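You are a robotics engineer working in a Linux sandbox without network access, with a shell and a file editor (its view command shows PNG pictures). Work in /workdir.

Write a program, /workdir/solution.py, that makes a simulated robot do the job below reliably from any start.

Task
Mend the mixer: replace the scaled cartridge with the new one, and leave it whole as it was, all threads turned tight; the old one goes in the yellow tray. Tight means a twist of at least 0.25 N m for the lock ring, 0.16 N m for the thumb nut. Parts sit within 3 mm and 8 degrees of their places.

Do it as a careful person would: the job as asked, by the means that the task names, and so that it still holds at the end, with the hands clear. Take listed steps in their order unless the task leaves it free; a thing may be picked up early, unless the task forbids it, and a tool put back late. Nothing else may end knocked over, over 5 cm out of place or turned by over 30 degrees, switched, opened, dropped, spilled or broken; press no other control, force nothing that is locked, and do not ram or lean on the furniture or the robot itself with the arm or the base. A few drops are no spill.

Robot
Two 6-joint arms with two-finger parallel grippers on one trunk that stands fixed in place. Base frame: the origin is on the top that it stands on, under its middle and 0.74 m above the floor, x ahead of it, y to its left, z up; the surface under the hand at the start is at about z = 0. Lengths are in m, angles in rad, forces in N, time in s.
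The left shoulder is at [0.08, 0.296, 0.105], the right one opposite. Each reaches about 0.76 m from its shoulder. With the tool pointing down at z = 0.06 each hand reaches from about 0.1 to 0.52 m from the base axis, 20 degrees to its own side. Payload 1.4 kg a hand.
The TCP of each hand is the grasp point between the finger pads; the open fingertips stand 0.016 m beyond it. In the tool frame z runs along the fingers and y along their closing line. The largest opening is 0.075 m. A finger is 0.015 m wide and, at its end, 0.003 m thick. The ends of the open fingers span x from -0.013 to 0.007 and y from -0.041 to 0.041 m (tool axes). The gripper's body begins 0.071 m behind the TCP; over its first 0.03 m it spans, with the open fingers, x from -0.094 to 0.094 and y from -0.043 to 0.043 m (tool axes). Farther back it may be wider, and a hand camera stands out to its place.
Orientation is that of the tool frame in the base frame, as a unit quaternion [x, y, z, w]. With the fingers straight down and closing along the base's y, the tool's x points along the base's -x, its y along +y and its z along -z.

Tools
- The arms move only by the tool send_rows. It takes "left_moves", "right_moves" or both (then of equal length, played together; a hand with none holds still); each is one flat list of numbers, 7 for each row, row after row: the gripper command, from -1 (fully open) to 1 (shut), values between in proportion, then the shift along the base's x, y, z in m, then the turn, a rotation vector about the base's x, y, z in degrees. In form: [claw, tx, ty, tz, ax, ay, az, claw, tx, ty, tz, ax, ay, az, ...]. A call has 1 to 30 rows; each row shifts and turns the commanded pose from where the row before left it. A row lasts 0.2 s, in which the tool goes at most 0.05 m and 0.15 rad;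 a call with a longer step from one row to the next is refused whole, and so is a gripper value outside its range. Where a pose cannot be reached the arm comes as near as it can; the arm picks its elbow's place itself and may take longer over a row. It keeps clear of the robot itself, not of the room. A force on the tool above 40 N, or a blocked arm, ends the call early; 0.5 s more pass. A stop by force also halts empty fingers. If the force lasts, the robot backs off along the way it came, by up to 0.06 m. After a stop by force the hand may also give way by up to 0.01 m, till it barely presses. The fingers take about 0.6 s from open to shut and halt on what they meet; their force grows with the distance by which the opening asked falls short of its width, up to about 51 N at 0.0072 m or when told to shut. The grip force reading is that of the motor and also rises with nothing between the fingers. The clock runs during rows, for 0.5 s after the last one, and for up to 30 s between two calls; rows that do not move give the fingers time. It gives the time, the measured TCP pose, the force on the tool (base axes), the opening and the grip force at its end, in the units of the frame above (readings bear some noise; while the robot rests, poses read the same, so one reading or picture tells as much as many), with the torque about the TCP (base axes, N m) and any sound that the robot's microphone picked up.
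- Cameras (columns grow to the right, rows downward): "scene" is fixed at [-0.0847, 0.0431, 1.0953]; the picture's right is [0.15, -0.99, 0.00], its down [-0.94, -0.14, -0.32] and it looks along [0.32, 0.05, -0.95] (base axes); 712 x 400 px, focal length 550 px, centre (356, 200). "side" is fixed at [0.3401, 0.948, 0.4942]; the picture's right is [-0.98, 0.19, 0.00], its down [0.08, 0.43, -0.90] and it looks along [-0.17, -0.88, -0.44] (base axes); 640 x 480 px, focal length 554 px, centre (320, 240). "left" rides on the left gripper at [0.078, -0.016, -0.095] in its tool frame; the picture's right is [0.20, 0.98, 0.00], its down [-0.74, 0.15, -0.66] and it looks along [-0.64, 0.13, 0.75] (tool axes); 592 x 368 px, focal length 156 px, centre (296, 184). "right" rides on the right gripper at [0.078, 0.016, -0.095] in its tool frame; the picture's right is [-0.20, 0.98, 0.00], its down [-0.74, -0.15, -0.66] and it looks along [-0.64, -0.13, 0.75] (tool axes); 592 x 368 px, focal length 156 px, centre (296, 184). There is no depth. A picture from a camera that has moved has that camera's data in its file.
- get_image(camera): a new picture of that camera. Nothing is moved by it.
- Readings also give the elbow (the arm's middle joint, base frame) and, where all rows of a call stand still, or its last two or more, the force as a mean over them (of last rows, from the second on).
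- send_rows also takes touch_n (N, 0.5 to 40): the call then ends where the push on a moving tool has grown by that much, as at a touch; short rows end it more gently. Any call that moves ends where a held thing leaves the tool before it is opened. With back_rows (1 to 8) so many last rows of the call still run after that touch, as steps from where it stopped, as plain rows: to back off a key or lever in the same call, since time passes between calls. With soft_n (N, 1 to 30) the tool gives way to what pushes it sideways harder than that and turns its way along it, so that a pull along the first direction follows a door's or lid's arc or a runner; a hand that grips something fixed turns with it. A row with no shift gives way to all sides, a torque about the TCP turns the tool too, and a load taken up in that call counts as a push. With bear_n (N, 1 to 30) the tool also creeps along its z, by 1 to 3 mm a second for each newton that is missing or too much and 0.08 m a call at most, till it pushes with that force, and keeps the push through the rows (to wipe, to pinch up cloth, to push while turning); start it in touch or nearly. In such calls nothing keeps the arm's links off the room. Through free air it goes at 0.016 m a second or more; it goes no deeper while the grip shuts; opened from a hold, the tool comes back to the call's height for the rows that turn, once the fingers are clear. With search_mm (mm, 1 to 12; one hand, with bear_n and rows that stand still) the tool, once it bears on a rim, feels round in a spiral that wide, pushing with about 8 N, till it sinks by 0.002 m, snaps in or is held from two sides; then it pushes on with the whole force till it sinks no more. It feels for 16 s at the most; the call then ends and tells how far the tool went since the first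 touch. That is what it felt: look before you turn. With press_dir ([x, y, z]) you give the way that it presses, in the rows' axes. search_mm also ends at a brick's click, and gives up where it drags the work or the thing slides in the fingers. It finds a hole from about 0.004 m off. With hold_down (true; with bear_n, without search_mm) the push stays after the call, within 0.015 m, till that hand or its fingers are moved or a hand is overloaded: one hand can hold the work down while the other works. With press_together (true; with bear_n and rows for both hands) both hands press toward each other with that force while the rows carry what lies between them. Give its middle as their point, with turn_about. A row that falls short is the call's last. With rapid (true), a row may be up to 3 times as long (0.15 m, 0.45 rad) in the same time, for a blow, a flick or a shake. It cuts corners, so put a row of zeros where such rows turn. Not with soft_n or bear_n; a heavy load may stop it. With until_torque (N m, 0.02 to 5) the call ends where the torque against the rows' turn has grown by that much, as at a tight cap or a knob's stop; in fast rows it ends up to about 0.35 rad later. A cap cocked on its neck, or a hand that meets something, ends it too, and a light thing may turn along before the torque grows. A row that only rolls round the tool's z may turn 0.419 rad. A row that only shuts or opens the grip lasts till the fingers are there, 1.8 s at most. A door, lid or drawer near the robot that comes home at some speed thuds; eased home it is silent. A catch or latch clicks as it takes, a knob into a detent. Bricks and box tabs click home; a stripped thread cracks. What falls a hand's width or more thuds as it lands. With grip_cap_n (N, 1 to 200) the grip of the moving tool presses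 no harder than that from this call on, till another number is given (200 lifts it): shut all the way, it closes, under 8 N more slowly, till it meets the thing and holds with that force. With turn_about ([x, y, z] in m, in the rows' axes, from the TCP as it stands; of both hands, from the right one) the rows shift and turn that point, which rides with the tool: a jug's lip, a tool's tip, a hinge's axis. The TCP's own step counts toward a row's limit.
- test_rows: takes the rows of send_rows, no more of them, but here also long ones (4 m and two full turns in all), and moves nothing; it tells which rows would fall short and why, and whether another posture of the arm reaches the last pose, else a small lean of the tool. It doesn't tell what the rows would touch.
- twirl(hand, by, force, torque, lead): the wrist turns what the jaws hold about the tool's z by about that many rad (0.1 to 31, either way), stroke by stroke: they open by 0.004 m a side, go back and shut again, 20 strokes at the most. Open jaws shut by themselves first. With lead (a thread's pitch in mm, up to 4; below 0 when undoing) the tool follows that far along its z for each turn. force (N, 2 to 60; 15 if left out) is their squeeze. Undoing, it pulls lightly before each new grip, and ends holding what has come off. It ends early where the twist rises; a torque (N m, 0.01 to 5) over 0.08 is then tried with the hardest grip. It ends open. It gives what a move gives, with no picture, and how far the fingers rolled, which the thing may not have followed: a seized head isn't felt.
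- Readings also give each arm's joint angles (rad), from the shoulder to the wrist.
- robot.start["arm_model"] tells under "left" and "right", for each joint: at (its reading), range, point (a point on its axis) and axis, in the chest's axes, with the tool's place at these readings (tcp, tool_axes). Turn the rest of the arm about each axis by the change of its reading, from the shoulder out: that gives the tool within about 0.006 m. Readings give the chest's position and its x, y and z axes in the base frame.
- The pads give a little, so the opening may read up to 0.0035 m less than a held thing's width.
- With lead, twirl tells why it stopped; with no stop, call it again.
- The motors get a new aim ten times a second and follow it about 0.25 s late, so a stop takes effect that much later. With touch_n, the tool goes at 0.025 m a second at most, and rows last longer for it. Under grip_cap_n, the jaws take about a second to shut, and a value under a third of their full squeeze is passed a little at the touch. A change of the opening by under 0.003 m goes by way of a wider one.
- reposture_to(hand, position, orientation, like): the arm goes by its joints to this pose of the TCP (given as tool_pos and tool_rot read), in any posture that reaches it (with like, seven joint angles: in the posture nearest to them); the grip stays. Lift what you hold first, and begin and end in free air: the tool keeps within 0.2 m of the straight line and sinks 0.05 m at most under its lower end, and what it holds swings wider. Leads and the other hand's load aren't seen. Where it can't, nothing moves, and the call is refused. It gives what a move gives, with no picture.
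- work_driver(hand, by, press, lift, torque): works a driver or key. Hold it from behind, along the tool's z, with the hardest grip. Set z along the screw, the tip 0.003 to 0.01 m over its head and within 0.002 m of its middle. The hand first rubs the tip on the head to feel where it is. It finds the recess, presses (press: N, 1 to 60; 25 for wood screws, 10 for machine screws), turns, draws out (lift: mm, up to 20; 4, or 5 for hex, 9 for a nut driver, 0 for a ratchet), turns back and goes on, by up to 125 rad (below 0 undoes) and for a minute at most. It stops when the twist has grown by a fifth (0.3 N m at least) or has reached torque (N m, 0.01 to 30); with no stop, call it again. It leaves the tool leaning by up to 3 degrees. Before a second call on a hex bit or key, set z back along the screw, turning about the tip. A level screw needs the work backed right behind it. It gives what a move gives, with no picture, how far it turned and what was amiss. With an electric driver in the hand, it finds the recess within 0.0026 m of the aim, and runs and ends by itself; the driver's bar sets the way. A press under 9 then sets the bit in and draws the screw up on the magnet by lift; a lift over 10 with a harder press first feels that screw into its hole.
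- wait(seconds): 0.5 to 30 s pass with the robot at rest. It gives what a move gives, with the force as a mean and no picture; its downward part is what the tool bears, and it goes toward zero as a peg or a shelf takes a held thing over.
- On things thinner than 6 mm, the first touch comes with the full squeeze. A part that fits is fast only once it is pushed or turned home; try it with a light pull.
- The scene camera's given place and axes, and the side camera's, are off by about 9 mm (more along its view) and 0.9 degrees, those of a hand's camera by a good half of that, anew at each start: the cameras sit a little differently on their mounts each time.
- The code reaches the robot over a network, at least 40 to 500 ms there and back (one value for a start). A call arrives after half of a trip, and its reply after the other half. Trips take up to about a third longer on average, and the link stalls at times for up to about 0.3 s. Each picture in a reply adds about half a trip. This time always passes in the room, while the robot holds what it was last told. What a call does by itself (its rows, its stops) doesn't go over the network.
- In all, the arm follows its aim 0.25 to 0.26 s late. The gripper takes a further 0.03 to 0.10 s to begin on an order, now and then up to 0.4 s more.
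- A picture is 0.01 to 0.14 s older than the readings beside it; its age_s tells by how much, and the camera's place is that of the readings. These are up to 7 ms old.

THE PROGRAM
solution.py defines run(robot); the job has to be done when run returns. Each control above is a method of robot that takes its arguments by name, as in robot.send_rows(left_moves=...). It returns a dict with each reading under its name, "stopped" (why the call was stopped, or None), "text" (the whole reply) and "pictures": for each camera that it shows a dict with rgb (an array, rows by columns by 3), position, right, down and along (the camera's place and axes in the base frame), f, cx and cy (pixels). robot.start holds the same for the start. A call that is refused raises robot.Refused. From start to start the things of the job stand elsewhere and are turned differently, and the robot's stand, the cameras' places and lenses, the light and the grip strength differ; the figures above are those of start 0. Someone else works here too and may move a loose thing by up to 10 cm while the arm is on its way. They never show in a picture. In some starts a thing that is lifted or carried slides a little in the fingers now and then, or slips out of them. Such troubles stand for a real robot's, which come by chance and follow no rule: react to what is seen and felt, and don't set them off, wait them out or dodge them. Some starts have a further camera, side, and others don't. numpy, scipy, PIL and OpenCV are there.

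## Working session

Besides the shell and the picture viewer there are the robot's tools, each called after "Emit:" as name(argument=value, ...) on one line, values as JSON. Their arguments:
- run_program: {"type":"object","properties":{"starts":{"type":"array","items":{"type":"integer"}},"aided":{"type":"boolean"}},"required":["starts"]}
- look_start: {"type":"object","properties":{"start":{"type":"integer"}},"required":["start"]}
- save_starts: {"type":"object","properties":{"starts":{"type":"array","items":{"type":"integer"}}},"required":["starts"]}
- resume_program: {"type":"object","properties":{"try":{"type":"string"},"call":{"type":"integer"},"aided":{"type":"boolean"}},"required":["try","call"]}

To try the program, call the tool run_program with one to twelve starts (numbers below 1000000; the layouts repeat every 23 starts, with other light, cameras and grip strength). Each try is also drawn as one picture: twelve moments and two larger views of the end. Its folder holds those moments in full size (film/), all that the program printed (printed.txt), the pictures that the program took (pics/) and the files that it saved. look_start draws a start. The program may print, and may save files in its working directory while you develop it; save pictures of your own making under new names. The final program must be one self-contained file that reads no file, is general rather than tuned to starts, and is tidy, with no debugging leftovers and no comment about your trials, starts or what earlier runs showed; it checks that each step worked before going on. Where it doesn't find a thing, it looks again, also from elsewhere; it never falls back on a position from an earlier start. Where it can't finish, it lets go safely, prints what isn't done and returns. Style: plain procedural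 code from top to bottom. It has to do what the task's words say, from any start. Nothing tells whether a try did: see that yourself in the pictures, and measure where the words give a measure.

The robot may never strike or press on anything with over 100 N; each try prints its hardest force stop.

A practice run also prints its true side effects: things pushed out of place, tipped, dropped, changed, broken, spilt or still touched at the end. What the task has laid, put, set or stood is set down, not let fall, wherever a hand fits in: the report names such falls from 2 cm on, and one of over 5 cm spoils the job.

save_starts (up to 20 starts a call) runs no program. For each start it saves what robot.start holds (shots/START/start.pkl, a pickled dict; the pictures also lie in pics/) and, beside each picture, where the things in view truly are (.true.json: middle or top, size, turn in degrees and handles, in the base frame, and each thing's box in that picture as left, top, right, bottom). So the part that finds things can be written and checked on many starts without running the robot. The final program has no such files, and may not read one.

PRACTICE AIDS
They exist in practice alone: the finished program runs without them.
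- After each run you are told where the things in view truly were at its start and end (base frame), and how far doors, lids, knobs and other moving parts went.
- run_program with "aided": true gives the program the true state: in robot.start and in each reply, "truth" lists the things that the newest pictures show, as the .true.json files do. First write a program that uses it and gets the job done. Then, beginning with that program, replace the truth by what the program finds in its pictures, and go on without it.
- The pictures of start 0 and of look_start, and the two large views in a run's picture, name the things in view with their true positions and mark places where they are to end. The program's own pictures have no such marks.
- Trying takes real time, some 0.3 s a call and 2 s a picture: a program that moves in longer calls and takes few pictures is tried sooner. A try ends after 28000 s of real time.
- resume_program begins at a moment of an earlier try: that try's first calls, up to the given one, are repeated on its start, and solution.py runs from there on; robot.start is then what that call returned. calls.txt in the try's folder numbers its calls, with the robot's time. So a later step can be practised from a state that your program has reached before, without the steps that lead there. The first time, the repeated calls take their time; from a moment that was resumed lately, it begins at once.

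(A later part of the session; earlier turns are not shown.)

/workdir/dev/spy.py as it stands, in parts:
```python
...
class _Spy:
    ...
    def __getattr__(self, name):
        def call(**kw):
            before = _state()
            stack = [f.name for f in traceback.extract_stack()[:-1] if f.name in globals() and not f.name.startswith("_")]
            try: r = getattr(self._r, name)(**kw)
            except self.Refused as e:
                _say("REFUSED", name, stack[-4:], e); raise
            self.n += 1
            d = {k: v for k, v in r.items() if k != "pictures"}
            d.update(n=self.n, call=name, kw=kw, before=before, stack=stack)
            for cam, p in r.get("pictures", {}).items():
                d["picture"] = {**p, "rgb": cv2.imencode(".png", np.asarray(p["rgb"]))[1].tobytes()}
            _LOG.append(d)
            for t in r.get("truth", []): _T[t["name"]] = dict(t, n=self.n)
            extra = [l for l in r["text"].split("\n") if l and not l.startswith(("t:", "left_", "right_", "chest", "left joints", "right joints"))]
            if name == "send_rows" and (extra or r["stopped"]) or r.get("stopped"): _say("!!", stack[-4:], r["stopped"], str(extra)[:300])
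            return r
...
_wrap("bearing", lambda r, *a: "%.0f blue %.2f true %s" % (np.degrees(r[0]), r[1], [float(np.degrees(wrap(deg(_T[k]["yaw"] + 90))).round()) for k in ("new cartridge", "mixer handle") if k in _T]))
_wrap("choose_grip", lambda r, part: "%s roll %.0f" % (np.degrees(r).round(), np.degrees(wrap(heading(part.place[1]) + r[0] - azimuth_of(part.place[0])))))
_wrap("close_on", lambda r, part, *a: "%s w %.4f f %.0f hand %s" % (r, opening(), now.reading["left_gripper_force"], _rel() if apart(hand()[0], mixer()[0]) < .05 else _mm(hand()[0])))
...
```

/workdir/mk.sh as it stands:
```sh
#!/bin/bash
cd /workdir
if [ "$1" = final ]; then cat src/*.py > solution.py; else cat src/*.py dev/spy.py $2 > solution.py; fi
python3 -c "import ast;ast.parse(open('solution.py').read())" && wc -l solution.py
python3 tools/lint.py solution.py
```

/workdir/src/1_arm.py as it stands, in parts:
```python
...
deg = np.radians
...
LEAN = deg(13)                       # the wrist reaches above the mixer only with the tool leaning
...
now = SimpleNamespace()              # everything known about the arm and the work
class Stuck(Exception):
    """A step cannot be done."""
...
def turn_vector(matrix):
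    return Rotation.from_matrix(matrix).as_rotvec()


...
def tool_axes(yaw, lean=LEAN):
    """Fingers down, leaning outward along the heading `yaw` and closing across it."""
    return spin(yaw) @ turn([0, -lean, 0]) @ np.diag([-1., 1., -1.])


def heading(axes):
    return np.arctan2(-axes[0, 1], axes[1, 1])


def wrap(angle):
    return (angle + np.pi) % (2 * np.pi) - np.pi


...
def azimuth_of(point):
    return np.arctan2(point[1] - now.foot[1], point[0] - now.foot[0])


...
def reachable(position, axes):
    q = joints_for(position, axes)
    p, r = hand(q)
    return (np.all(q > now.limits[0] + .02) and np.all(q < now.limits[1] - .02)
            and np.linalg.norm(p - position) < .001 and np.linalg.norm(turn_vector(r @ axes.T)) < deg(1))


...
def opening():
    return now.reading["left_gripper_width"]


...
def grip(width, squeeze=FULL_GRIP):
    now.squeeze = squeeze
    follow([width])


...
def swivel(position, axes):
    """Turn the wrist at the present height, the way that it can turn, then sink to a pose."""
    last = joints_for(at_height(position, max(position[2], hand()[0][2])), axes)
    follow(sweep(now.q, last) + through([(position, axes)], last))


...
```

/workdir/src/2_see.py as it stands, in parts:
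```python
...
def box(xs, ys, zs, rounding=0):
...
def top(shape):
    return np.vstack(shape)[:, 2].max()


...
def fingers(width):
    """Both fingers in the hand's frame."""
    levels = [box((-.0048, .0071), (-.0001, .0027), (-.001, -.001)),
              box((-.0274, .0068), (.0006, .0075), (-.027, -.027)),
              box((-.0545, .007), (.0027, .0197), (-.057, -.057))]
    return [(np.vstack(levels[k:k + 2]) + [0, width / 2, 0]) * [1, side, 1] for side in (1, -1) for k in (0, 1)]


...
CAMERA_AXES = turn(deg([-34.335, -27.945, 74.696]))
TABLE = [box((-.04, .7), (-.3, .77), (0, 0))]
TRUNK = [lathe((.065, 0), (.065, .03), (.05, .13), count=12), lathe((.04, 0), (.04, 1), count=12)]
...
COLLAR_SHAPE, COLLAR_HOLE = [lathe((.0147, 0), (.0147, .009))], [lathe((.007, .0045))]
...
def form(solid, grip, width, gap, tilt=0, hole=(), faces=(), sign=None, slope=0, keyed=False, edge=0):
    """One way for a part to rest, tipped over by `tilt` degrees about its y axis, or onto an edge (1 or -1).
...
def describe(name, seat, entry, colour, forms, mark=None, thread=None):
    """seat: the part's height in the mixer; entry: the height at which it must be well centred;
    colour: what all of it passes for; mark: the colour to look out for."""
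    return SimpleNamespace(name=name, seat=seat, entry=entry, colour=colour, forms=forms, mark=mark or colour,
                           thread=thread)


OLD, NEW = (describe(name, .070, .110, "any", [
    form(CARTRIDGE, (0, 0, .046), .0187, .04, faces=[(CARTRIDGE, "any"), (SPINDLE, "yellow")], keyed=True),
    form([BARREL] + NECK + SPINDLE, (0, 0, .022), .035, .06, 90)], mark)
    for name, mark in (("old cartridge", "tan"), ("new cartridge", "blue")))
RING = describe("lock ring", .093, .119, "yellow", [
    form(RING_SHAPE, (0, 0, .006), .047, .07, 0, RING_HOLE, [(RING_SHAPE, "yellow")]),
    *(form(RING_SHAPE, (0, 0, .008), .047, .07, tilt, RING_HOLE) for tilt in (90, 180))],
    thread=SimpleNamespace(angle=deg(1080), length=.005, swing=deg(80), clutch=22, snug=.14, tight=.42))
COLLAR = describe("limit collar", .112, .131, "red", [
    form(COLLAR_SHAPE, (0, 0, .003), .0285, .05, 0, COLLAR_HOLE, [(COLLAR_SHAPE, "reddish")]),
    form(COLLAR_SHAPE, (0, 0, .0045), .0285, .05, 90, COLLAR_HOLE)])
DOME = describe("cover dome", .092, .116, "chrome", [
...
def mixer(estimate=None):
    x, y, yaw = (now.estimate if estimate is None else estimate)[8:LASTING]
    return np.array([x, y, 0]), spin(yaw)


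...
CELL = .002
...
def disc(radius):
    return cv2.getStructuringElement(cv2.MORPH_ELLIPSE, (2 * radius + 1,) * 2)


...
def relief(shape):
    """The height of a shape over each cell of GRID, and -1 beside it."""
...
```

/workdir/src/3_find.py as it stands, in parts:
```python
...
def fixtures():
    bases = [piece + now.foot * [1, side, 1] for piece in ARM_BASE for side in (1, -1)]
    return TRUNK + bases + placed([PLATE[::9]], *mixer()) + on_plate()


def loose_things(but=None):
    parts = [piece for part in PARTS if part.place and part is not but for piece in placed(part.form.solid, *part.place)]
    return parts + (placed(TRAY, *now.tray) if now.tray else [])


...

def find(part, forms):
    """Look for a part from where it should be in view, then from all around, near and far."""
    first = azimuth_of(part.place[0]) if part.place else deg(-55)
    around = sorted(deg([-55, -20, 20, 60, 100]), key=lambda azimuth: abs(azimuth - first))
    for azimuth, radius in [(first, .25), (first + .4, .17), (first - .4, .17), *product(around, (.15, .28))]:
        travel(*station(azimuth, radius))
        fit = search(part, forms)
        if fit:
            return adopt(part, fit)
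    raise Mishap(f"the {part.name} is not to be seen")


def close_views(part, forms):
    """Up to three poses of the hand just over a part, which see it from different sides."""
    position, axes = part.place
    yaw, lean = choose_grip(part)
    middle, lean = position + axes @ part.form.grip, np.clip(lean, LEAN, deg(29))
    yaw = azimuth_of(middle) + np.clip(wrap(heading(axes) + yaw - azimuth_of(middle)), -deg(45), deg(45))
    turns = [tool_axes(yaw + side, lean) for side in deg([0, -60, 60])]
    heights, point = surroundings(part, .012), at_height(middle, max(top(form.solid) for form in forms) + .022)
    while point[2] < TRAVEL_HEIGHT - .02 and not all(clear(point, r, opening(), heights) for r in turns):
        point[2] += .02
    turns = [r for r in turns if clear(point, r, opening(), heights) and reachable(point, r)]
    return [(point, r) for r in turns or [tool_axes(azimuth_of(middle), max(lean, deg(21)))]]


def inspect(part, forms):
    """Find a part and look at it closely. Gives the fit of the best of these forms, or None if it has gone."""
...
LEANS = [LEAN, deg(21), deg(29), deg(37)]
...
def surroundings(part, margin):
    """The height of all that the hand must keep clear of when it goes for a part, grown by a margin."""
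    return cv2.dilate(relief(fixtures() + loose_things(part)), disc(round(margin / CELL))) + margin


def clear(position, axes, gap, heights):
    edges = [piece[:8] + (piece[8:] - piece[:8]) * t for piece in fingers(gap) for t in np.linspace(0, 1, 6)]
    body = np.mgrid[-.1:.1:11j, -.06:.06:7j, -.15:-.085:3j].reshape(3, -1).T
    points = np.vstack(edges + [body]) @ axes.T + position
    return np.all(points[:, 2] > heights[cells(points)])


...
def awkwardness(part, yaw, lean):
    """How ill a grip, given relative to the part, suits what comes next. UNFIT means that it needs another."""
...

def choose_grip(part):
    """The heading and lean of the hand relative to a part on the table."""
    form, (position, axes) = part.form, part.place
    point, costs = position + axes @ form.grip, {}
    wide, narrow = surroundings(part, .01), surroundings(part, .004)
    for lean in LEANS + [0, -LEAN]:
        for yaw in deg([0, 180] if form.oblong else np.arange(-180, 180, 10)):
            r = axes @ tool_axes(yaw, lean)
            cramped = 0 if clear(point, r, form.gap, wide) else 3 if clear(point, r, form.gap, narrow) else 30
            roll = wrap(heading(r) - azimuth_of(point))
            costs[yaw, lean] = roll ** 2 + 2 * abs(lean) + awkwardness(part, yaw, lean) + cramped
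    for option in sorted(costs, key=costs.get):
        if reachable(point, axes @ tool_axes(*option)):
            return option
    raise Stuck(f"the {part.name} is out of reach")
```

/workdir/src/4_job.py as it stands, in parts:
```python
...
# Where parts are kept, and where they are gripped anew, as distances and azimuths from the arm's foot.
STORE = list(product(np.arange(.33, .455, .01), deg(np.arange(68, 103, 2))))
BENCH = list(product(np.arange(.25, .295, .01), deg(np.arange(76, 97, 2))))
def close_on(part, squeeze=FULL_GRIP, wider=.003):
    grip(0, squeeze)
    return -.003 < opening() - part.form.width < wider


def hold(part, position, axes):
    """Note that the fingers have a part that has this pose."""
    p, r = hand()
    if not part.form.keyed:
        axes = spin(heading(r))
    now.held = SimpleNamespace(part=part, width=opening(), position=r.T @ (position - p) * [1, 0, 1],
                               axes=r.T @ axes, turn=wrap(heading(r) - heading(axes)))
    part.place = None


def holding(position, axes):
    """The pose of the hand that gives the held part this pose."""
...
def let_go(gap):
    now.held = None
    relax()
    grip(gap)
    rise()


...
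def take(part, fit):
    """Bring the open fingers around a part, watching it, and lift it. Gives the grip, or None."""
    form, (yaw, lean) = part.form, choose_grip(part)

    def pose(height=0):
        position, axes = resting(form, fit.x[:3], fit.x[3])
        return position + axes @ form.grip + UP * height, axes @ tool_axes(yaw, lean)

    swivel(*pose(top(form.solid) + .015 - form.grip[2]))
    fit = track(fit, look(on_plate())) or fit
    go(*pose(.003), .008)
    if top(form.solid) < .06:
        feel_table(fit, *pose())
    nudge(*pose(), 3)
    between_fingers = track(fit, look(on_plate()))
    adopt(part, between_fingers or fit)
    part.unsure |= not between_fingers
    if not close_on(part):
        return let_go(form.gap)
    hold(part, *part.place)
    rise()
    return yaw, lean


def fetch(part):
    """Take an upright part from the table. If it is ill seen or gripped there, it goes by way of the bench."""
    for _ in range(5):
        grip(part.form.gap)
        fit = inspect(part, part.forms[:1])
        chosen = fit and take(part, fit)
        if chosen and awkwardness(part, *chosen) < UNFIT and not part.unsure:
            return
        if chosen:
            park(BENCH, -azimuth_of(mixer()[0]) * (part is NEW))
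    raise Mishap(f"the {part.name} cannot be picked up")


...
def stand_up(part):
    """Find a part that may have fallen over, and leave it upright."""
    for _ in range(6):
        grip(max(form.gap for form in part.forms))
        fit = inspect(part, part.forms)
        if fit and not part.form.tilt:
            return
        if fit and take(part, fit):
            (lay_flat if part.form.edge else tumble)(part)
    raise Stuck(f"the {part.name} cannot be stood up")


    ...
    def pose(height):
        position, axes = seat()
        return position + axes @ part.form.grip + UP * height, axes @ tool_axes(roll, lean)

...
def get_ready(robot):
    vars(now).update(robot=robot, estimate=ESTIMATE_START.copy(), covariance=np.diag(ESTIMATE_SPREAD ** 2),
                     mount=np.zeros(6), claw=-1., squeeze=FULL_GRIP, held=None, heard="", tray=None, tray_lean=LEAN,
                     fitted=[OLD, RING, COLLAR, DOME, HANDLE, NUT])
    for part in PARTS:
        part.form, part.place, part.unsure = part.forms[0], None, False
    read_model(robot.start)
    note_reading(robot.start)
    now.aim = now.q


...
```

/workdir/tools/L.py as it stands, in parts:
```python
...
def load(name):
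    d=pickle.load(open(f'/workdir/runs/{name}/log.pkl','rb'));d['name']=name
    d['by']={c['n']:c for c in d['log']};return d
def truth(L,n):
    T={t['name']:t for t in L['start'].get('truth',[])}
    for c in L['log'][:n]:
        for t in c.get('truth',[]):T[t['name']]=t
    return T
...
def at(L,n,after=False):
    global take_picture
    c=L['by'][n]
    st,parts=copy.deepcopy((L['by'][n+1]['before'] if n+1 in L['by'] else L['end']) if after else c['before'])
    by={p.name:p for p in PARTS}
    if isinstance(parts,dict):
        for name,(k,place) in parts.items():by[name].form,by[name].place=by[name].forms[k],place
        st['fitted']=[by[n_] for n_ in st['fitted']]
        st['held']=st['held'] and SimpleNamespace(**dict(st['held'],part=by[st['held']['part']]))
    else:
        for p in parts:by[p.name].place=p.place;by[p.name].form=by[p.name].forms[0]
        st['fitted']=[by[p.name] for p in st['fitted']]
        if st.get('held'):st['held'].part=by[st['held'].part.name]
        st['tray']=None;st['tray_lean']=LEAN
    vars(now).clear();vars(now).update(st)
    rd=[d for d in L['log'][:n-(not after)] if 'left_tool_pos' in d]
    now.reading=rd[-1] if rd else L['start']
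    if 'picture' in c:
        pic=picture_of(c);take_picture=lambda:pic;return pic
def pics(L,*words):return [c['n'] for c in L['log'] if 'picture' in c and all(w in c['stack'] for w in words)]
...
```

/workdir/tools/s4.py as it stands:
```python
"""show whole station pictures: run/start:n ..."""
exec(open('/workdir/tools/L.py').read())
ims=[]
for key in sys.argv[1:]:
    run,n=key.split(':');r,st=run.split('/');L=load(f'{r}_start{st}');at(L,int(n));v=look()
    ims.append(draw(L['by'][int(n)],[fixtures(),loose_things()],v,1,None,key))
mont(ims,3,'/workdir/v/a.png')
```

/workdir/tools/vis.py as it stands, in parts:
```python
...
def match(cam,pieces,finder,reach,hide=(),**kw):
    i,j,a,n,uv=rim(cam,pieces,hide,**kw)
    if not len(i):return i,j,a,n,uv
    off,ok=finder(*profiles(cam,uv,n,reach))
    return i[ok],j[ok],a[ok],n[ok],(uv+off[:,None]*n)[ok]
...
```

```bash
cd /workdir && sed -n 1,162p runs/038_start2006/trace.txt | grep -v "locate" | cut -c1-200 | sed -n 1,120p | tail -75; cat runs/038_start2006/printed.txt
```

```text
 169    free_spot [2.8,625.0,0.0]
 173    press_down True z 7.7 F [-1.7, 1.5, 8.9] HELD true-est [-9.1,-24.9,-7.2] yaw 0 tilt 1 age 0
 176    let_go cover dome [0.026, 0.617, 0.017] yaw 43.0 tilt 0 age 0
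 176  remove limit collar t=309
 185   close_on True w 0.0283 f 59 hand [0.5,-0.2,115.3]
 185   hold [1.2,0.0,3.1] HELD true-est [0.0,0.2,0.5] yaw 0 tilt 0 age 0
 187   park  t=324
 190    free_spot [-29.3,720.6,0.0]
 194    press_down True z 10.5 F [-2.1, 2.7, 6.7] HELD true-est [-11.8,-25.9,-10.0] yaw 0 tilt 1 age 0
 197    let_go limit collar [-0.002, 0.716, 0.005] yaw 48.0 tilt 0 age 0
 197  remove lock ring t=342
 206   close_on True w 0.0468 f 59 hand [0.2,1.2,99.0]
 211   close_on True w 0.0467 f 59 hand [0.3,0.7,100.0]
 216   close_on True w 0.0472 f 59 hand [-0.8,0.3,99.8]
 221   close_on True w 0.0472 f 59 hand [-0.5,0.5,100.8]
 226   close_on True w 0.0470 f 59 hand [-0.3,0.6,102.4]
 229   comes_off False lock ring [0.29, 0.15, 0.105] yaw -17.0 tilt 0 age 0
 233   close_on True w 0.0475 f 59 hand [-0.7,0.2,102.9]
 236   comes_off False lock ring [0.29, 0.15, 0.105] yaw 141.0 tilt 0 age 0
 239   close_on True w 0.0470 f 58 hand [-0.1,0.3,103.3]
 241   comes_off True lock ring [0.289, 0.15, 0.114] yaw -59.0 tilt 0 age 0
 241   hold [1.8,-0.0,5.9] HELD true-est [-0.7,-0.1,0.4] yaw -0 tilt 0 age 0
 243   park  t=454
 244    !! ['free_spot', 'travel', 'follow', 'send'] stopped in row 10 (left hand): the held thing left the tool; the commanded pose is now the measured one ['heard: thud', 'stopped in row 10 (left ha
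 244    RAISE Mishap the lock ring slipped out of the fingers
 244  recover lock ring t=457
 246   let_go lock ring [0.213, 0.216, 0.008] yaw -27.0 tilt 180 age 0
 246   stand_up lock ring t=459
 250    search none lock ring [0.213, 0.216, 0.008] yaw -27.0 tilt 180 age 1
 253    search none lock ring [0.213, 0.216, 0.008] yaw -27.0 tilt 180 age 0
 256    recognise 1 [0.75, 0.57, 0.75] lock ring/0 n=0 share 0.00 score 0.75 x [183.0,221.0,0.0] size 0.000 true-est [26.8,14.4,0.0] yaw 0 tilt 180 age 0
 256    recognise 1 [0.76, 0.57, 0.75] lock ring/0 n=0 share 0.00 score 0.76 x [183.0,221.0,0.0] size 0.000 true-est [26.8,14.4,0.0] yaw 0 tilt 180 age 0
 256    recognise 1 [0.76, 0.58, 0.76] lock ring/0 n=0 share 0.00 score 0.76 x [183.0,221.0,0.0] size 0.000 true-est [26.8,14.4,0.0] yaw 0 tilt 180 age 0
 256    search lock ring/0 n=0 share 0.00 score 0.76 x [183.0,221.0,0.0] size 0.000 true-est [26.8,14.4,0.0] yaw 0 tilt 180 age 0
 256    choose_grip [-30.  13.] roll 3
 263    recognise 3 [0.68, 0.6, 0.72] lock ring/180 n=0 share 0.00 score 0.72 x [187.0,221.0,0.0] size 0.000 true-est [20.1,-17.2,-0.0] yaw 0 tilt 180 age 0
 263    track lock ring/180 n=0 share 0.00 score 0.72 x [187.0,221.0,0.0] size 0.000 true-est [20.1,-17.2,-0.0] yaw 0 tilt 180 age 0
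 263    track lock ring/180 n=0 share 0.00 score 0.72 x [187.0,221.0,0.0] size 0.000 true-est [20.1,-17.2,-0.0] yaw 0 tilt 180 age 0
 263    track lock ring/180 n=0 share 0.00 score 0.72 x [187.0,221.0,0.0] size 0.000 true-est [20.1,-17.2,-0.0] yaw 0 tilt 180 age 0
 263    inspect lock ring/180 n=0 share 0.00 score 0.72 x [187.0,221.0,0.0] size 0.000 true-est [20.1,-17.2,-0.0] yaw 0 tilt 180 age 0
 263    take lock ring t=483
 263     choose_grip [-30.   0.] roll 2
 265     track lock ring/180 n=0 share 0.00 score 0.72 x [187.0,221.0,0.0] size 0.000 true-est [25.1,8.5,-0.0] yaw 0 tilt 180 age 0
 267     !! ['press_down', 'go', 'follow', 'send'] None ["left hand out of reach, approached as far as the arm can: row 1 (row 1: the arm would meet the robot's body; short by 0.031 m and 0.087 rad)"]
 267     press_down True z 32.5 F [0.7, 10.2, 27.9] 
 267     REFUSED reposture_to ['feel_table', 'relax', 'settle', 'reposture'] it found no way there; nothing moved
 268     feel_table z 31.2 lowest 33.0 lock ring/180 n=0 share 0.00 score 0.72 x [187.0,221.0,31.2] size 0.000 true-est [24.9,9.0,-31.2] yaw 0 tilt 180 age 0
 272     track lock ring/180 n=0 share 0.00 score 0.72 x [187.0,221.0,31.2] size 0.000 true-est [24.9,9.0,-31.2] yaw 0 tilt 180 age 0
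 273     close_on False w 0.0001 f 46 hand [162.9,219.4,38.7]
 276     let_go lock ring [0.213, 0.216, 0.008] yaw -27.0 tilt 180 age 0
 280    search none lock ring [0.213, 0.216, 0.008] yaw -27.0 tilt 180 age 0
 283    recognise 1 [0.78, 0.59, 0.78] lock ring/0 n=0 share 0.00 score 0.78 x [184.0,221.0,0.0] size 0.000 true-est [29.4,-0.2,0.0] yaw 0 tilt 180 age 0
 283    search lock ring/0 n=0 share 0.00 score 0.78 x [184.0,221.0,0.0] size 0.000 true-est [29.4,-0.2,0.0] yaw 0 tilt 180 age 0
 283    choose_grip [-30.  13.] roll 3
 290    recognise 3 [0.69, 0.6, 0.72] lock ring/180 n=0 share 0.00 score 0.72 x [186.3,220.0,0.0] size 0.000 true-est [21.2,-16.7,-0.0] yaw 0 tilt 180 age 0
 290    track lock ring/180 n=0 share 0.00 score 0.72 x [186.3,220.0,0.0] size 0.000 true-est [21.2,-16.7,-0.0] yaw 0 tilt 180 age 0
 290    track lock ring/180 n=0 share 0.00 score 0.72 x [186.3,220.0,0.0] size 0.000 true-est [21.2,-16.7,-0.0] yaw 0 tilt 180 age 0
 290    track lock ring/180 n=0 share 0.00 score 0.72 x [186.3,220.0,0.0] size 0.000 true-est [21.2,-16.7,-0.0] yaw 0 tilt 180 age 0
 290    inspect lock ring/180 n=0 share 0.00 score 0.72 x [186.3,220.0,0.0] size 0.000 true-est [21.2,-16.7,-0.0] yaw 0 tilt 180 age 0
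 290    take lock ring t=519
 290     choose_grip [-30.   0.] roll 2
 292     track lock ring/180 n=0 share 0.00 score 0.72 x [186.3,220.0,0.0] size 0.000 true-est [25.1,9.8,-0.0] yaw 0 tilt 180 age 0
 294     !! ['press_down', 'go', 'follow', 'send'] None ["left hand out of reach, approached as far as the arm can: row 1 (row 1: the arm would meet the robot's body; short by 0.031 m and 0.087 rad)"]
 294     press_down True z 33.9 F [0.3, 11.3, 29.8] 
 295     feel_table z 36.8 lowest 38.7 lock ring/180 n=0 share 0.00 score 0.72 x [186.3,220.0,36.8] size 0.000 true-est [24.9,10.3,-36.8] yaw 0 tilt 180 age 0
 299     track lock ring/180 n=0 share 0.00 score 0.72 x [186.3,220.0,36.8] size 0.000 true-est [25.0,10.1,-36.8] yaw 0 tilt 180 age 0
 300     close_on False w 0.0001 f 41 hand [176.7,219.8,42.1]
 303     let_go lock ring [0.213, 0.216, 0.008] yaw -27.0 tilt 180 age 0
 307    search none lock ring [0.213, 0.216, 0.008] yaw -27.0 tilt 180 age 0
 310    recognise 1 [0.77, 0.58, 0.77] lock ring/180 n=0 share 0.00 score 0.77 x [186.0,220.0,0.0] size 0.000 true-est [27.3,0.7,-0.0] yaw 0 tilt 180 age 0
 310    search lock ring/180 n=0 share 0.00 score 0.77 x [186.0,220.0,0.0] size 0.000 true-est [27.3,0.7,-0.0] yaw 0 tilt 180 age 0
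 310    choose_grip [-30.   0.] roll 2
 317    recognise 3 [0.71, 0.6, 0.73] lock ring/180 n=0 share 0.00 score 0.73 x [187.0,219.7,0.0] size 0.000 true-est [20.8,-16.0,-0.0] yaw 0 tilt 180 age 0
 317    track lock ring/180 n=0 share 0.00 score 0.73 x [187.0,219.7,0.0] size 0.000 true-est [20.8,-16.0,-0.0] yaw 0 tilt 180 age 0
 317    track lock ring/180 n=0 share 0.00 score 0.73 x [187.0,219.7,0.0] size 0.000 true-est [20.8,-16.0,-0.0] yaw 0 tilt 180 age 0
Mishap: the lock ring slipped out of the fingers.
Stopped: the lock ring cannot be stood up.
Not done: remove the lock ring, discard the old cartridge, put on the new cartridge, put on the lock ring, put on the limit collar, put on the cover dome, put on the handle, put on the thumb nut, straighten the handle.
```

```bash
cd /workdir && python3 tools/s4.py 038/2006:310 038/2006:312 038/2006:314 038/2006:316 038/2006:319 038/2006:326 2>&1 | tail -3; python3 - <<'E'
exec(open('/workdir/tools/L.py').read())
L=load('038_start2006');print([n for n in pics(L) if 300<n<335])
at(L,317);print(mixer()[0],np.degrees(heading(mixer()[1])),now.foot)
for t in truth(L,317).values():print(t['name'],t['centre'],t.get('yaw'))
E
```

```text
  File "<string>", line 37, in draw
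  File "<string>", line 13, in raw
KeyError: 'picture'
[307, 310, 313, 315, 317, 319, 326, 334]
[0.2628 0.1541 0.    ] -0.13723559998212945 [0.0601 0.3    0.    ]
new cartridge [0.153, 0.063, 0.043] 59.0
mixer handle [0.201, 0.644, 0.007] -18.0
cover dome [0.026, 0.617, 0.017] 43.0
thumb nut [0.139, 0.651, 0.008] 60.0Traceback (most recent call last):
  File "<stdin>", line 4, in <module>
KeyError: 'centre'
```

```bash
cd /workdir && cat tools/rec.py; python3 tools/rec.py 035 2>&1 | cut -c1-200 | head -90
```

```text
exec(open('/workdir/tools/L.py').read())
NM={"old cartridge": "scaled cartridge", "handle": "mixer handle"}
for name in sorted(os.path.basename(os.path.dirname(p)) for a in sys.argv[1:] for p in glob.glob(f'/workdir/runs/{a}*/log.pkl')):
    L=load(name);log=L['log'];m=np.round([t for t in L['start']['truth'] if t['name']=='cover dome'][0]['centre'],2)*[1,1,0]
    for i,c in enumerate(log[:-1]):
        if 'recover' in log[i+1]['stack'] and 'recover' not in c['stack'] and c['before'][0]['held']:
            pn=c['before'][0]['held']['part'];k=NM.get(pn,pn);at(L,c['n'],True)
            ts=[(d['n'],t) for d in log[i:i+40] for t in d.get('truth',[]) if t['name']==k]
            j=i+1
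            while j<len(log)-1 and 'recover' in log[j]['stack']:j+=1
            t=ts[0][1] if ts else None;u=ts[min(4,len(ts)-1)][1] if ts else None
            print(name[4:],c['n'],pn,'/'.join(c['stack'][3:-2])[-40:],'hand-mixer',((hand()[0]-mixer()[0])*1000).round().astype(int).tolist(),'lands',u and ((u['centre']-m)*1000).round().astype(int).tolist(),u and u['tilt'],'abs',u and u['centre'],'recover calls',j-i)
start0 150 handle sist/remove/park/free_spot/travel/follow hand-mixer [10, 22, 192] lands [90, 155, 10] 180 abs [0.33, 0.355, 0.01] recover calls 155
start0 316 cover dome /remove/take_off/lift_off/rise/go/follow hand-mixer [-1, 2, 146] lands [-1, 1, 112] 5 abs [0.239, 0.201, 0.112] recover calls 37
start0 444 old cartridge discard/take_off/lift_off/rise/go/follow hand-mixer [-1, 1, 190] lands [-18, 16, 132] 45 abs [0.222, 0.216, 0.132] recover calls 99
start0 802 lock ring ersist/put_on/lower_into_place/go/follow hand-mixer [2, 3, 131] lands [-142, 358, 189] 3 abs [0.098, 0.558, 0.189] recover calls 24
start0 943 lock ring ersist/put_on/lower_into_place/go/follow hand-mixer [2, 2, 130] lands [-142, 359, 192] 3 abs [0.098, 0.559, 0.192] recover calls 25
start0 1075 lock ring ersist/put_on/lower_into_place/go/follow hand-mixer [2, 1, 130] lands [-140, 358, 190] 2 abs [0.1, 0.558, 0.19] recover calls 25
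start0 1212 lock ring ersist/put_on/lower_into_place/go/follow hand-mixer [-1, 1, 129] lands [-140, 358, 193] 3 abs [0.1, 0.558, 0.193] recover calls 25
start0 1417 limit collar st/put_on/lower_into_place/travel/follow hand-mixer [-114, 429, 196] lands [-174, 461, 5] 0 abs [0.066, 0.661, 0.005] recover calls 32
start0 1513 cover dome persist/put_on/fetch/take/rise/go/follow hand-mixer [-47, 423, 97] lands [-34, 422, 17] 0 abs [0.206, 0.622, 0.017] recover calls 15
start0 1593 handle persist/put_on/fetch/take/rise/go/follow hand-mixer [-158, 347, 154] lands [-161, 350, 7] 11 abs [0.079, 0.55, 0.007] recover calls 15
start0 1670 thumb nut persist/put_on/fetch/take/rise/go/follow hand-mixer [-124, 452, 106] lands [-125, 459, 8] 0 abs [0.115, 0.659, 0.008] recover calls 15
start1 148 handle sist/remove/park/free_spot/travel/follow hand-mixer [-36, 181, 189] lands [-232, 198, 14] 90 abs [0.108, 0.348, 0.014] recover calls 295
start10 126 thumb nut sist/remove/park/free_spot/travel/follow hand-mixer [-85, 318, 191] lands [-41, 284, 8] 0 abs [0.249, 0.484, 0.008] recover calls 14
start10 155 handle sist/remove/park/free_spot/travel/follow hand-mixer [-4, 227, 190] lands [-26, 138, 7] 11 abs [0.264, 0.338, 0.007] recover calls 20
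start10 188 cover dome sist/remove/park/free_spot/travel/follow hand-mixer [-85, 316, 191] lands [9, 237, 17] 0 abs [0.299, 0.437, 0.017] recover calls 14
start10 214 limit collar sist/remove/park/free_spot/travel/follow hand-mixer [22, 164, 189] lands [33, 104, 5] 0 abs [0.323, 0.304, 0.005] recover calls 14
start10 275 lock ring sist/remove/park/free_spot/travel/follow hand-mixer [-18, 253, 190] lands [31, 174, 8] 180 abs [0.321, 0.374, 0.008] recover calls 69
start10 361 old cartridge st/persist/persist/discard/travel/follow hand-mixer [18, -301, 179] lands [-15, -319, 24] 85 abs [0.275, -0.119, 0.024] recover calls 296
start12 153 handle sist/remove/park/free_spot/travel/follow hand-mixer [-29, 247, 189] lands [-66, 164, 7] 11 abs [0.274, 0.314, 0.007] recover calls 17
start12 315 new cartridge st/put_on/lower_into_place/travel/follow hand-mixer [-37, -170, 192] lands [-125, -221, 16] 90 abs [0.215, -0.071, 0.016] recover calls 69
start12 559 limit collar st/put_on/lower_into_place/travel/follow hand-mixer [-106, 350, 190] lands [-72, 364, 15] 90 abs [0.268, 0.514, 0.015] recover calls 62
start12 734 handle ut_on/fetch/park/free_spot/travel/follow hand-mixer [-48, 281, 188] lands [81, 232, 7] 11 abs [0.421, 0.382, 0.007] recover calls 14
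start12 849 thumb nut st/put_on/lower_into_place/travel/follow hand-mixer [-80, 326, 188] lands [-111, 365, 8] 0 abs [0.229, 0.515, 0.008] recover calls 14
start14 246 lock ring sist/remove/park/free_spot/travel/follow hand-mixer [-9, 60, 192] lands [-186, 7, 8] 180 abs [0.154, 0.157, 0.008] recover calls 76
start14 338 old cartridge st/persist/persist/discard/travel/follow hand-mixer [-35, -98, 195] lands [2, -26, 124] 73 abs [0.342, 0.124, 0.124] recover calls 71
start17 148 handle sist/remove/park/free_spot/travel/follow hand-mixer [-206, 401, 192] lands [-171, 336, 7] 11 abs [0.169, 0.486, 0.007] recover calls 17
start17 315 new cartridge ut_on/fetch/park/free_spot/travel/follow hand-mixer [-43, 46, 190] lands [48, 229, 16] 90 abs [0.388, 0.379, 0.016] recover calls 178
start17 572 lock ring persist/put_on/fetch/take/rise/go/follow hand-mixer [-104, 567, 109] lands [-103, 570, 8] 0 abs [0.237, 0.72, 0.008] recover calls 15
start17 825 handle persist/put_on/fetch/take/rise/go/follow hand-mixer [-172, 334, 190] lands [-150, 419, 14] 90 abs [0.19, 0.569, 0.014] recover calls 149
start19 309 new cartridge st/put_on/lower_into_place/travel/follow hand-mixer [-78, -82, 189] lands [-150, -79, 17] 90 abs [0.19, 0.071, 0.017] recover calls 66
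start19 455 lock ring st/put_on/lower_into_place/travel/follow hand-mixer [-122, 372, 195] lands [-127, 424, 8] 0 abs [0.213, 0.574, 0.008] recover calls 14
start19 592 limit collar st/put_on/lower_into_place/travel/follow hand-mixer [-107, 394, 200] lands [-96, 444, 15] 90 abs [0.244, 0.594, 0.015] recover calls 63
start19 770 handle st/put_on/lower_into_place/travel/follow hand-mixer [-61, 273, 188] lands [-161, 264, 10] 180 abs [0.179, 0.414, 0.01] recover calls 77
start2 151 handle sist/remove/park/free_spot/travel/follow hand-mixer [-246, 302, 191] lands [-198, 275, 7] 11 abs [0.142, 0.525, 0.007] recover calls 14
start2 179 cover dome sist/remove/park/free_spot/travel/follow hand-mixer [-40, 141, 190] lands [0, 214, 17] 0 abs [0.34, 0.464, 0.017] recover calls 14
start2 315 new cartridge persist/put_on/fetch/take/rise/go/follow hand-mixer [-85, -131, 167] lands [-24, -179, 19] 90 abs [0.316, 0.071, 0.019] recover calls 210
start2 592 lock ring persist/put_on/fetch/take/rise/go/follow hand-mixer [-154, 392, 94] lands [-149, 393, 8] 0 abs [0.191, 0.643, 0.008] recover calls 15
start2 730 limit collar persist/put_on/fetch/take/rise/go/follow hand-mixer [-289, 400, 122] lands [-280, 417, 5] 0 abs [0.06, 0.667, 0.005] recover calls 15
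start2 809 cover dome st/put_on/lower_into_place/travel/follow hand-mixer [-39, 192, 195] lands [1, 213, 17] 0 abs [0.341, 0.463, 0.017] recover calls 14
start2 886 handle ut_on/fetch/park/free_spot/travel/follow hand-mixer [-241, 303, 191] lands [-231, 286, 7] 11 abs [0.109, 0.536, 0.007] recover calls 14
start2 977 thumb nut persist/put_on/fetch/take/rise/go/follow hand-mixer [-223, 416, 83] lands [-197, 449, 8] 180 abs [0.143, 0.699, 0.008] recover calls 88
start21 151 handle sist/remove/park/free_spot/travel/follow hand-mixer [14, 37, 191] lands [-85, 241, 10] 180 abs [0.155, 0.341, 0.01] recover calls 309
start22 130 thumb nut sist/remove/park/free_spot/travel/follow hand-mixer [-27, 399, 189] lands [17, 358, 8] 0 abs [0.257, 0.458, 0.008] recover calls 14
start22 159 handle sist/remove/park/free_spot/travel/follow hand-mixer [0, 374, 187] lands [13, 269, 7] 11 abs [0.253, 0.369, 0.007] recover calls 20
start22 192 cover dome sist/remove/park/free_spot/travel/follow hand-mixer [-72, 430, 190] lands [-25, 403, 17] 0 abs [0.215, 0.503, 0.017] recover calls 14
start22 215 limit collar /remove/take_off/lift_off/rise/go/follow hand-mixer [0, 1, 191] lands [1, -1, 125] 20 abs [0.241, 0.099, 0.125] recover calls 36
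start22 298 lock ring /remove/take_off/lift_off/rise/go/follow hand-mixer [-2, 2, 192] lands [0, 0, 106] 0 abs [0.24, 0.1, 0.106] recover calls 38
start22 383 new cartridge st/put_on/lower_into_place/travel/follow hand-mixer [-1, 0, 190] lands [30, -70, 41] 90 abs [0.27, 0.03, 0.041] recover calls 308
start6 124 thumb nut sist/remove/park/free_spot/travel/follow hand-mixer [-215, 403, 183] lands [-118, 342, 8] 0 abs [0.172, 0.492, 0.008] recover calls 14
start6 173 cover dome sist/remove/park/free_spot/travel/follow hand-mixer [15, 125, 190] lands [43, 276, 17] 0 abs [0.333, 0.426, 0.017] recover calls 14
start6 256 lock ring /remove/take_off/lift_off/rise/go/follow hand-mixer [-1, 1, 169] lands [0, 0, 106] 0 abs [0.29, 0.15, 0.106] recover calls 47
start6 317 old cartridge st/persist/persist/discard/travel/follow hand-mixer [-143, -239, 85] lands [-80, -130, 18] 90 abs [0.21, 0.02, 0.018] recover calls 67
start6 436 new cartridge st/put_on/lower_into_place/travel/follow hand-mixer [0, -1, 191] lands [180, -185, 16] 90 abs [0.47, -0.035, 0.016] recover calls 77
start6 591 lock ring st/put_on/lower_into_place/travel/follow hand-mixer [-191, 450, 191] lands [-263, 475, 8] 0 abs [0.027, 0.625, 0.008] recover calls 32
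start8 127 thumb nut sist/remove/park/free_spot/travel/follow hand-mixer [-133, 316, 191] lands [-79, 275, 8] 0 abs [0.261, 0.475, 0.008] recover calls 14
start8 155 handle sist/remove/park/free_spot/travel/follow hand-mixer [-68, 250, 190] lands [-13, 166, 10] 180 abs [0.327, 0.366, 0.01] recover calls 74
start8 239 cover dome /remove/take_off/lift_off/rise/go/follow hand-mixer [1, 1, 192] lands [3, 2, 122] 14 abs [0.343, 0.202, 0.122] recover calls 37
start8 285 limit collar /remove/take_off/lift_off/rise/go/follow hand-mixer [0, 0, 158] lands [0, 0, 116] 0 abs [0.34, 0.2, 0.116] recover calls 39
start8 372 lock ring sist/remove/park/free_spot/travel/follow hand-mixer [-17, 129, 191] lands [-91, 278, 18] 150 abs [0.249, 0.478, 0.018] recover calls 126
start8 540 new cartridge persist/put_on/fetch/take/rise/go/follow hand-mixer [-33, -266, 171] lands [111, -336, 16] 90 abs [0.451, -0.136, 0.016] recover calls 340
```

```bash
cd /workdir && cat > tools/slips.py <<'E'
"""real slips: where and when after the grip"""
import glob,pickle,sys,os,numpy as np
for p in sorted(sum([glob.glob(f'/workdir/runs/{a}*/log.pkl') for a in sys.argv[1:]],[])):
    try: d=pickle.load(open(p,'rb'))
    except Exception as e: continue
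    log=d['log'];last=None;prev=None;path=0
    for c in log:
        if 'left_tool_pos' not in c: continue
        P=np.array(c['left_tool_pos'])
        if 'close_on' in c['stack'] or 'comes_off' in c['stack']: last=c;path=0
        elif prev is not None: path+=np.linalg.norm(P-prev)
        prev=P
        if c.get('stopped') and 'left the tool' in c['stopped']:
            print(p.split('/')[-2],c['n'],'/'.join(c['stack'][2:-2])[-45:],'dt %.1f'%(c['t']-last['t']),'from',np.round(last['left_tool_pos'],2),'to',P.round(2),'path %.2f'%path,'w',last['left_gripper_width'],c['stopped'][:20])
E
python3 tools/slips.py 024 025 026 028 030 034 038
```

```text
024_start20 111 mend/park/free_spot/travel dt 9.3 from [0.34 0.15 0.18] to [0.13 0.54 0.21] path 0.46 w 0.0235 stopped in row 18 (l
025_start10 373 mend/put_on/pick_up/rise/go dt 3.1 from [0.19 0.61 0.03] to [0.19 0.61 0.14] path 0.11 w 0.0463 stopped in row 12 (l
025_start10 566 mend/put_on/pick_up/rise/go dt 3.5 from [-0.01  0.6   0.02] to [-0.01  0.6   0.16] path 0.14 w 0.0214 stopped in row 14 (l
025_start7 332 mend/put_on/pick_up/rise/go dt 2.6 from [0.21 0.68 0.03] to [0.21 0.68 0.1 ] path 0.08 w 0.0464 stopped in row 9 (le
028_start4 383 persist/persist/put_on/fetch/pick_up/rise/go dt 2.4 from [0.38 0.46 0.02] to [0.38 0.46 0.11] path 0.09 w 0.0469 stopped in row 10 (l
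034_start20 955 tumble/tumble/go dt 2.8 from [0.16 0.53 0.04] to [0.16 0.52 0.1 ] path 0.06 w 0.0367 stopped in row 8 (le
038_start2006 244 persist/persist/remove/park/free_spot/travel dt 6.3 from [0.28 0.13 0.13] to [0.33 0.23 0.21] path 0.18 w 0.0474 stopped in row 10 (l
038_start2008 124 persist/persist/remove/park/free_spot/travel dt 4.0 from [0.29 0.2  0.18] to [0.31 0.26 0.2 ] path 0.09 w 0.0237 stopped in row 8 (le
```

```bash
cd /workdir && python3 - <<'E'
import re
def sub(f,a,b):
    s=open(f).read();assert s.count(a)==1,(f,a,s.count(a));open(f,'w').write(s.replace(a,b))
f='src/2_see.py'
sub(f,'RING = describe("lock ring", .093, .119, "yellow", [','RING = describe("lock ring", .093, .119, "tan", [')
sub(f,'''for tilt in (90, 180))],
    thread=SimpleNamespace(angle=deg(1080)''','''for tilt in (90, 180))], "yellow",
    thread=SimpleNamespace(angle=deg(1080)''')
sub(f,'COLLAR = describe("limit collar", .112, .131, "red", [','COLLAR = describe("limit collar", .112, .131, "any", [')
sub(f,'.0285, .05, 90, COLLAR_HOLE)])','.0285, .05, 90, COLLAR_HOLE)], "red")')
sub(f,'TABLE = [box((-.04, .7), (-.3, .77), (0, 0))]','TABLE = [box((-.06, .7), (-.3, .79), (0, 0))]')
f='src/3_find.py'
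sub(f,'''    """The height of all that the hand must keep clear of when it goes for a part, grown by a margin."""
    return cv2.dilate(relief(fixtures() + loose_things(part)), disc(round(margin / CELL))) + margin
''','''    """The height of all that the hand must keep clear of when it goes for a part, grown or shrunk by a margin."""
    resize = cv2.dilate if margin > 0 else cv2.erode
    return resize(relief(fixtures() + loose_things(part)), disc(round(abs(margin) / CELL))) + margin
''')
s=open(f).read();i=s.index('def choose_grip')
open(f,'w').write(s[:i]+'''def choose_grip(part):
    """The heading and lean of the hand relative to a part on the table, and the opening of its fingers."""
    form, (position, axes) = part.form, part.place
    point, narrow, costs = position + axes @ form.grip, min(form.width + .013, form.gap), {}
    for cramped, gap, margin in ((0, form.gap, .01), (3, narrow, .004), (14, narrow, 0), (30, narrow, -.006)):
        heights = surroundings(part, margin)
        for yaw, lean in product(deg([0, 180] if form.oblong else np.arange(-180, 180, 10)), LEANS + [0, -LEAN]):
            r = axes @ tool_axes(yaw, lean)
            if clear(point, r, gap, heights):
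                roll = wrap(heading(r) - azimuth_of(point))
                misses = sum(np.linalg.norm(turn_vector(r @ missed.T)) < deg(15) for missed in now.missed)
                costs.setdefault((yaw, lean, gap), roll ** 2 + 2 * abs(lean) + awkwardness(part, yaw, lean)
                                 + cramped + 2 * misses)
    for yaw, lean, gap in sorted(costs, key=costs.get):
        if reachable(point, axes @ tool_axes(yaw, lean)):
            return yaw, lean, gap
    raise Stuck(f"the {part.name} is out of reach")
''')
sub(f,'    yaw, lean = choose_grip(part)\n    middle','    yaw, lean, _ = choose_grip(part)\n    middle')
E
python3 - <<'E'
exec(open('/workdir/tools/L.py').read())
import time
L=load('038_start2006');at(L,318);now.missed=[]
print(RING.place)
for k in range(5):
    t=time.time();y,l,g=choose_grip(RING);r=RING.place[1]@tool_axes(y,l);pt=RING.place[0]+RING.place[1]@RING.form.grip
    print(np.degrees([y,l]),g,[clear(pt,r,g,surroundings(RING,m)) for m in (.01,.004,0,-.006)],time.time()-t);now.missed.append(r)
E
```

```text
(array([0.187 , 0.2197, 0.    ]), array([[1., 0., 0.],
       [0., 1., 0.],
       [0., 0., 1.]]))
[30.  0.] 0.06 [np.False_, np.False_, np.False_, np.True_] 0.3000051975250244
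[40. 13.] 0.06 [np.False_, np.False_, np.False_, np.True_] 0.3015100955963135
[30.  0.] 0.06 [np.False_, np.False_, np.False_, np.True_] 0.2756478786468506
[40. 13.] 0.06 [np.False_, np.False_, np.False_, np.True_] 0.3048417568206787
[30.  0.] 0.06 [np.False_, np.False_, np.False_, np.True_] 0.31406426429748535
```

```bash
cd /workdir && cat > tools/sub.py <<'E'
def sub(f,a,b):
    f={'1':'src/1_arm.py','2':'src/2_see.py','3':'src/3_find.py','4':'src/4_job.py'}.get(str(f),f)
    s=open('/workdir/'+f).read();assert s.count(a)==1,(f,a,s.count(a));open('/workdir/'+f,'w').write(s.replace(a,b))
E
python3 - <<'E'
exec(open('/workdir/tools/sub.py').read())
sub(4,'''    form, (yaw, lean) = part.form, choose_grip(part)
''','''    form, (yaw, lean, gap) = part.form, choose_grip(part)
''')
sub(4,'''    swivel(*pose(top(form.solid) + .015 - form.grip[2]))
''','''    if gap < opening() - .004:
        grip(gap)
    swivel(*pose(top(form.solid) + .015 - form.grip[2]))
''')
sub(4,'''    if not close_on(part):
        return let_go(form.gap)
    hold(part, *part.place)
''','''    if not close_on(part):
        now.missed.append(pose()[1])
        return let_go(gap)
    hold(part, *part.place)
''')
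sub(4,'''    part.place = None


def holding''','''    part.place, now.missed = None, []


def holding''')
sub(4,'''        grip(part.form.gap)
        fit = inspect(part, part.forms[:1])''','''        fit = inspect(part, part.forms[:1])''')
sub(4,'''        grip(max(form.gap for form in part.forms))
        fit = inspect''','''        fit = inspect''')
sub(3,'''    find(part, forms)
    views, part.unsure''','''    grip(max(form.gap for form in forms))
    find(part, forms)
    views, part.unsure''')
sub(4,'''                     fitted=[OLD''','''                     missed=[], fitted=[OLD''')
sub(4,'np.arange(.33, .455, .01), deg(np.arange(68, 103, 2))','np.arange(.33, .445, .01), deg(np.arange(68, 101, 2))')
sub('dev/spy.py','''np.degrees(r).round(), np''','''np.degrees(r[:2]).round().tolist() + [r[2]], np''')
sub('dev/spy.py','''if l and not l.startswith(("t:", "left_",''','''if l and not l.startswith(("stops so far", "t:", "left_",''')
sub('tools/L.py','''    vars(now).clear();vars(now).update(st)''','''    vars(now).clear();now.missed=[];vars(now).update(st)''')
E
grep -h " free_spot \[" runs/038_*/trace.txt | awk '{print $NF}' | tr -d '[]' | python3 -c "
import sys,numpy as np
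P=np.array([[float(v) for v in l.split(',')] for l in sys.stdin])/1000
r=np.hypot(P[:,0]-.06,P[:,1]-.3);az=np.degrees(np.arctan2(P[:,1]-.3,P[:,0]-.06))
print([(float(round(a,2)),round(b)) for a,b in zip(r,az)])
"
python3 - <<'E'
exec(open('/workdir/tools/L.py').read())
for s in range(2000,2012):
    L=load(f'038_start{s}');ns=pics(L,'free_spot');print(s,ns)
E
```

```text
[(0.35, 84), (0.36, 70), (0.34, 100), (0.44, 100), (0.44, 78), (0.36, 84), (0.4, 74), (0.34, 102), (0.45, 102), (0.45, 82), (0.26, 86), (0.27, 86), (0.37, 84), (0.4, 74), (0.33, 96), (0.43, 98), (0.45, 84), (0.26, 86), (0.36, 82), (0.37, 70), (0.33, 98), (0.43, 100), (0.45, 78), (0.36, 84), (0.37, 72), (0.34, 100), (0.45, 102), (0.45, 80), (0.35, 84), (0.37, 72), (0.33, 100), (0.45, 68), (0.44, 80), (0.27, 86), (0.36, 82), (0.4, 72), (0.33, 100), (0.43, 102), (0.36, 84), (0.37, 70), (0.34, 100), (0.45, 100), (0.45, 78), (0.27, 86), (0.27, 86), (0.37, 84), (0.37, 72), (0.33, 96), (0.43, 100), (0.45, 80), (0.37, 86), (0.37, 72), (0.34, 98), (0.45, 68), (0.45, 80), (0.35, 84), (0.37, 72), (0.33, 98), (0.44, 84), (0.45, 96), (0.36, 82), (0.37, 70), (0.33, 98), (0.43, 100), (0.45, 78)]
2000 [132, 157, 179, 199, 257, 260]
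2001 [125, 148, 171, 195, 253, 256, 304, 334]
2002 [128, 150, 170, 190, 249, 252, 303]
2003 [128, 153, 173, 196, 256, 259]
2004 [127, 149, 171, 191, 248, 251]
2005 [129, 155, 175, 199, 258, 261, 316]
2006 [122, 147, 169, 190]
2007 [125, 151, 171, 192, 252, 255]
2008 [176, 221, 287, 312, 332, 356, 414, 417]
2009 [126, 148, 169, 189, 245, 248]
2010 [126, 147, 169, 191, 194, 251, 254, 257]
2011 [126, 150, 173, 197, 255, 258]
```

```bash
cd /workdir && python3 - <<'E'
exec(open('/workdir/tools/sub.py').read())
sub(4,'np.arange(.33, .445, .01)','np.arange(.33, .455, .01)')
E
cat > tools/sc.py <<'E'
import re,sys,glob,collections
S=collections.defaultdict(list);N=collections.defaultdict(list);R=collections.defaultdict(list)
for f in sorted(sum([glob.glob(f'/workdir/runs/{a}*/trace.txt') for a in sys.argv[1:]],[])):
    for l in open(f):
        m=re.match(r'\s*(\d+)\s+search (.*?)/\d+ .*score (\S+)',l)
        if m:S[m[2]].append(float(m[3]))
        m=re.match(r'\s*(\d+)\s+search none (\D*)',l)
        if m:N[m[2].strip(' [')].append(f.split('/')[-2][9:]+':'+m[1])
        m=re.match(r'\s*(\d+)\s+recognise [23] \S+.*?\] (.*?)/\d+ .*score (\S+)',l)
        if m:R[m[2]].append(float(m[3]))
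for k,v in S.items():print('far ',k,len(v),sorted(v)[:10])
for k,v in R.items():print('near',k,len(v),sorted(v)[:10])
for k,v in N.items():print('none',k,len(v),' '.join(v[:14]))
E
python3 tools/sc.py 038
```

```text
far  new cartridge 27 [0.83, 0.85, 0.92, 0.93, 0.94, 0.94, 0.94, 0.95, 0.95, 0.95]
far  lock ring 19 [0.65, 0.65, 0.65, 0.66, 0.66, 0.67, 0.68, 0.69, 0.72, 0.74]
far  limit collar 10 [0.66, 0.7, 0.71, 0.71, 0.71, 0.73, 0.74, 0.75, 0.79, 0.8]
far  cover dome 9 [0.82, 0.83, 0.83, 0.84, 0.84, 0.84, 0.85, 0.85, 0.85]
far  handle 9 [0.9, 0.93, 0.96, 0.96, 0.96, 0.97, 0.97, 0.97, 0.97]
far  thumb nut 14 [0.86, 0.9, 0.9, 0.92, 0.93, 0.93, 0.93, 0.94, 0.94, 0.94]
near new cartridge 12 [0.82, 0.82, 0.94, 0.94, 0.94, 0.94, 0.95, 0.95, 0.96, 0.96]
near lock ring 19 [0.72, 0.72, 0.72, 0.73, 0.73, 0.75, 0.81, 0.85, 0.86, 0.87]
near limit collar 10 [0.19, 0.78, 0.84, 0.86, 0.86, 0.87, 0.87, 0.88, 0.91, 0.91]
near cover dome 9 [0.82, 0.83, 0.84, 0.85, 0.85, 0.87, 0.88, 0.89, 0.9]
near handle 9 [0.92, 0.93, 0.95, 0.95, 0.95, 0.96, 0.96, 0.97, 0.97]
near thumb nut 14 [0.89, 0.9, 0.94, 0.94, 0.94, 0.95, 0.95, 0.95, 0.95, 0.95]
none new cartridge 3 2000:36 2000:39 2000:296
none lock ring 140 2001:384 2001:387 2001:390 2001:393 2002:361 2002:364 2002:367 2002:370 2003:334 2003:337 2003:340 2003:343 2003:346 2003:349
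none limit collar [- 121 2001:495 2001:498 2001:501 2001:504 2001:507 2001:510 2003:450 2003:453 2003:456 2003:459 2003:462 2003:465 2004:426 2004:429
```

```bash
cd /workdir && ./mk.sh dev
```

```text
1726 solution.py
undefined: [] unused: []
call unused locals {'cam'}
```

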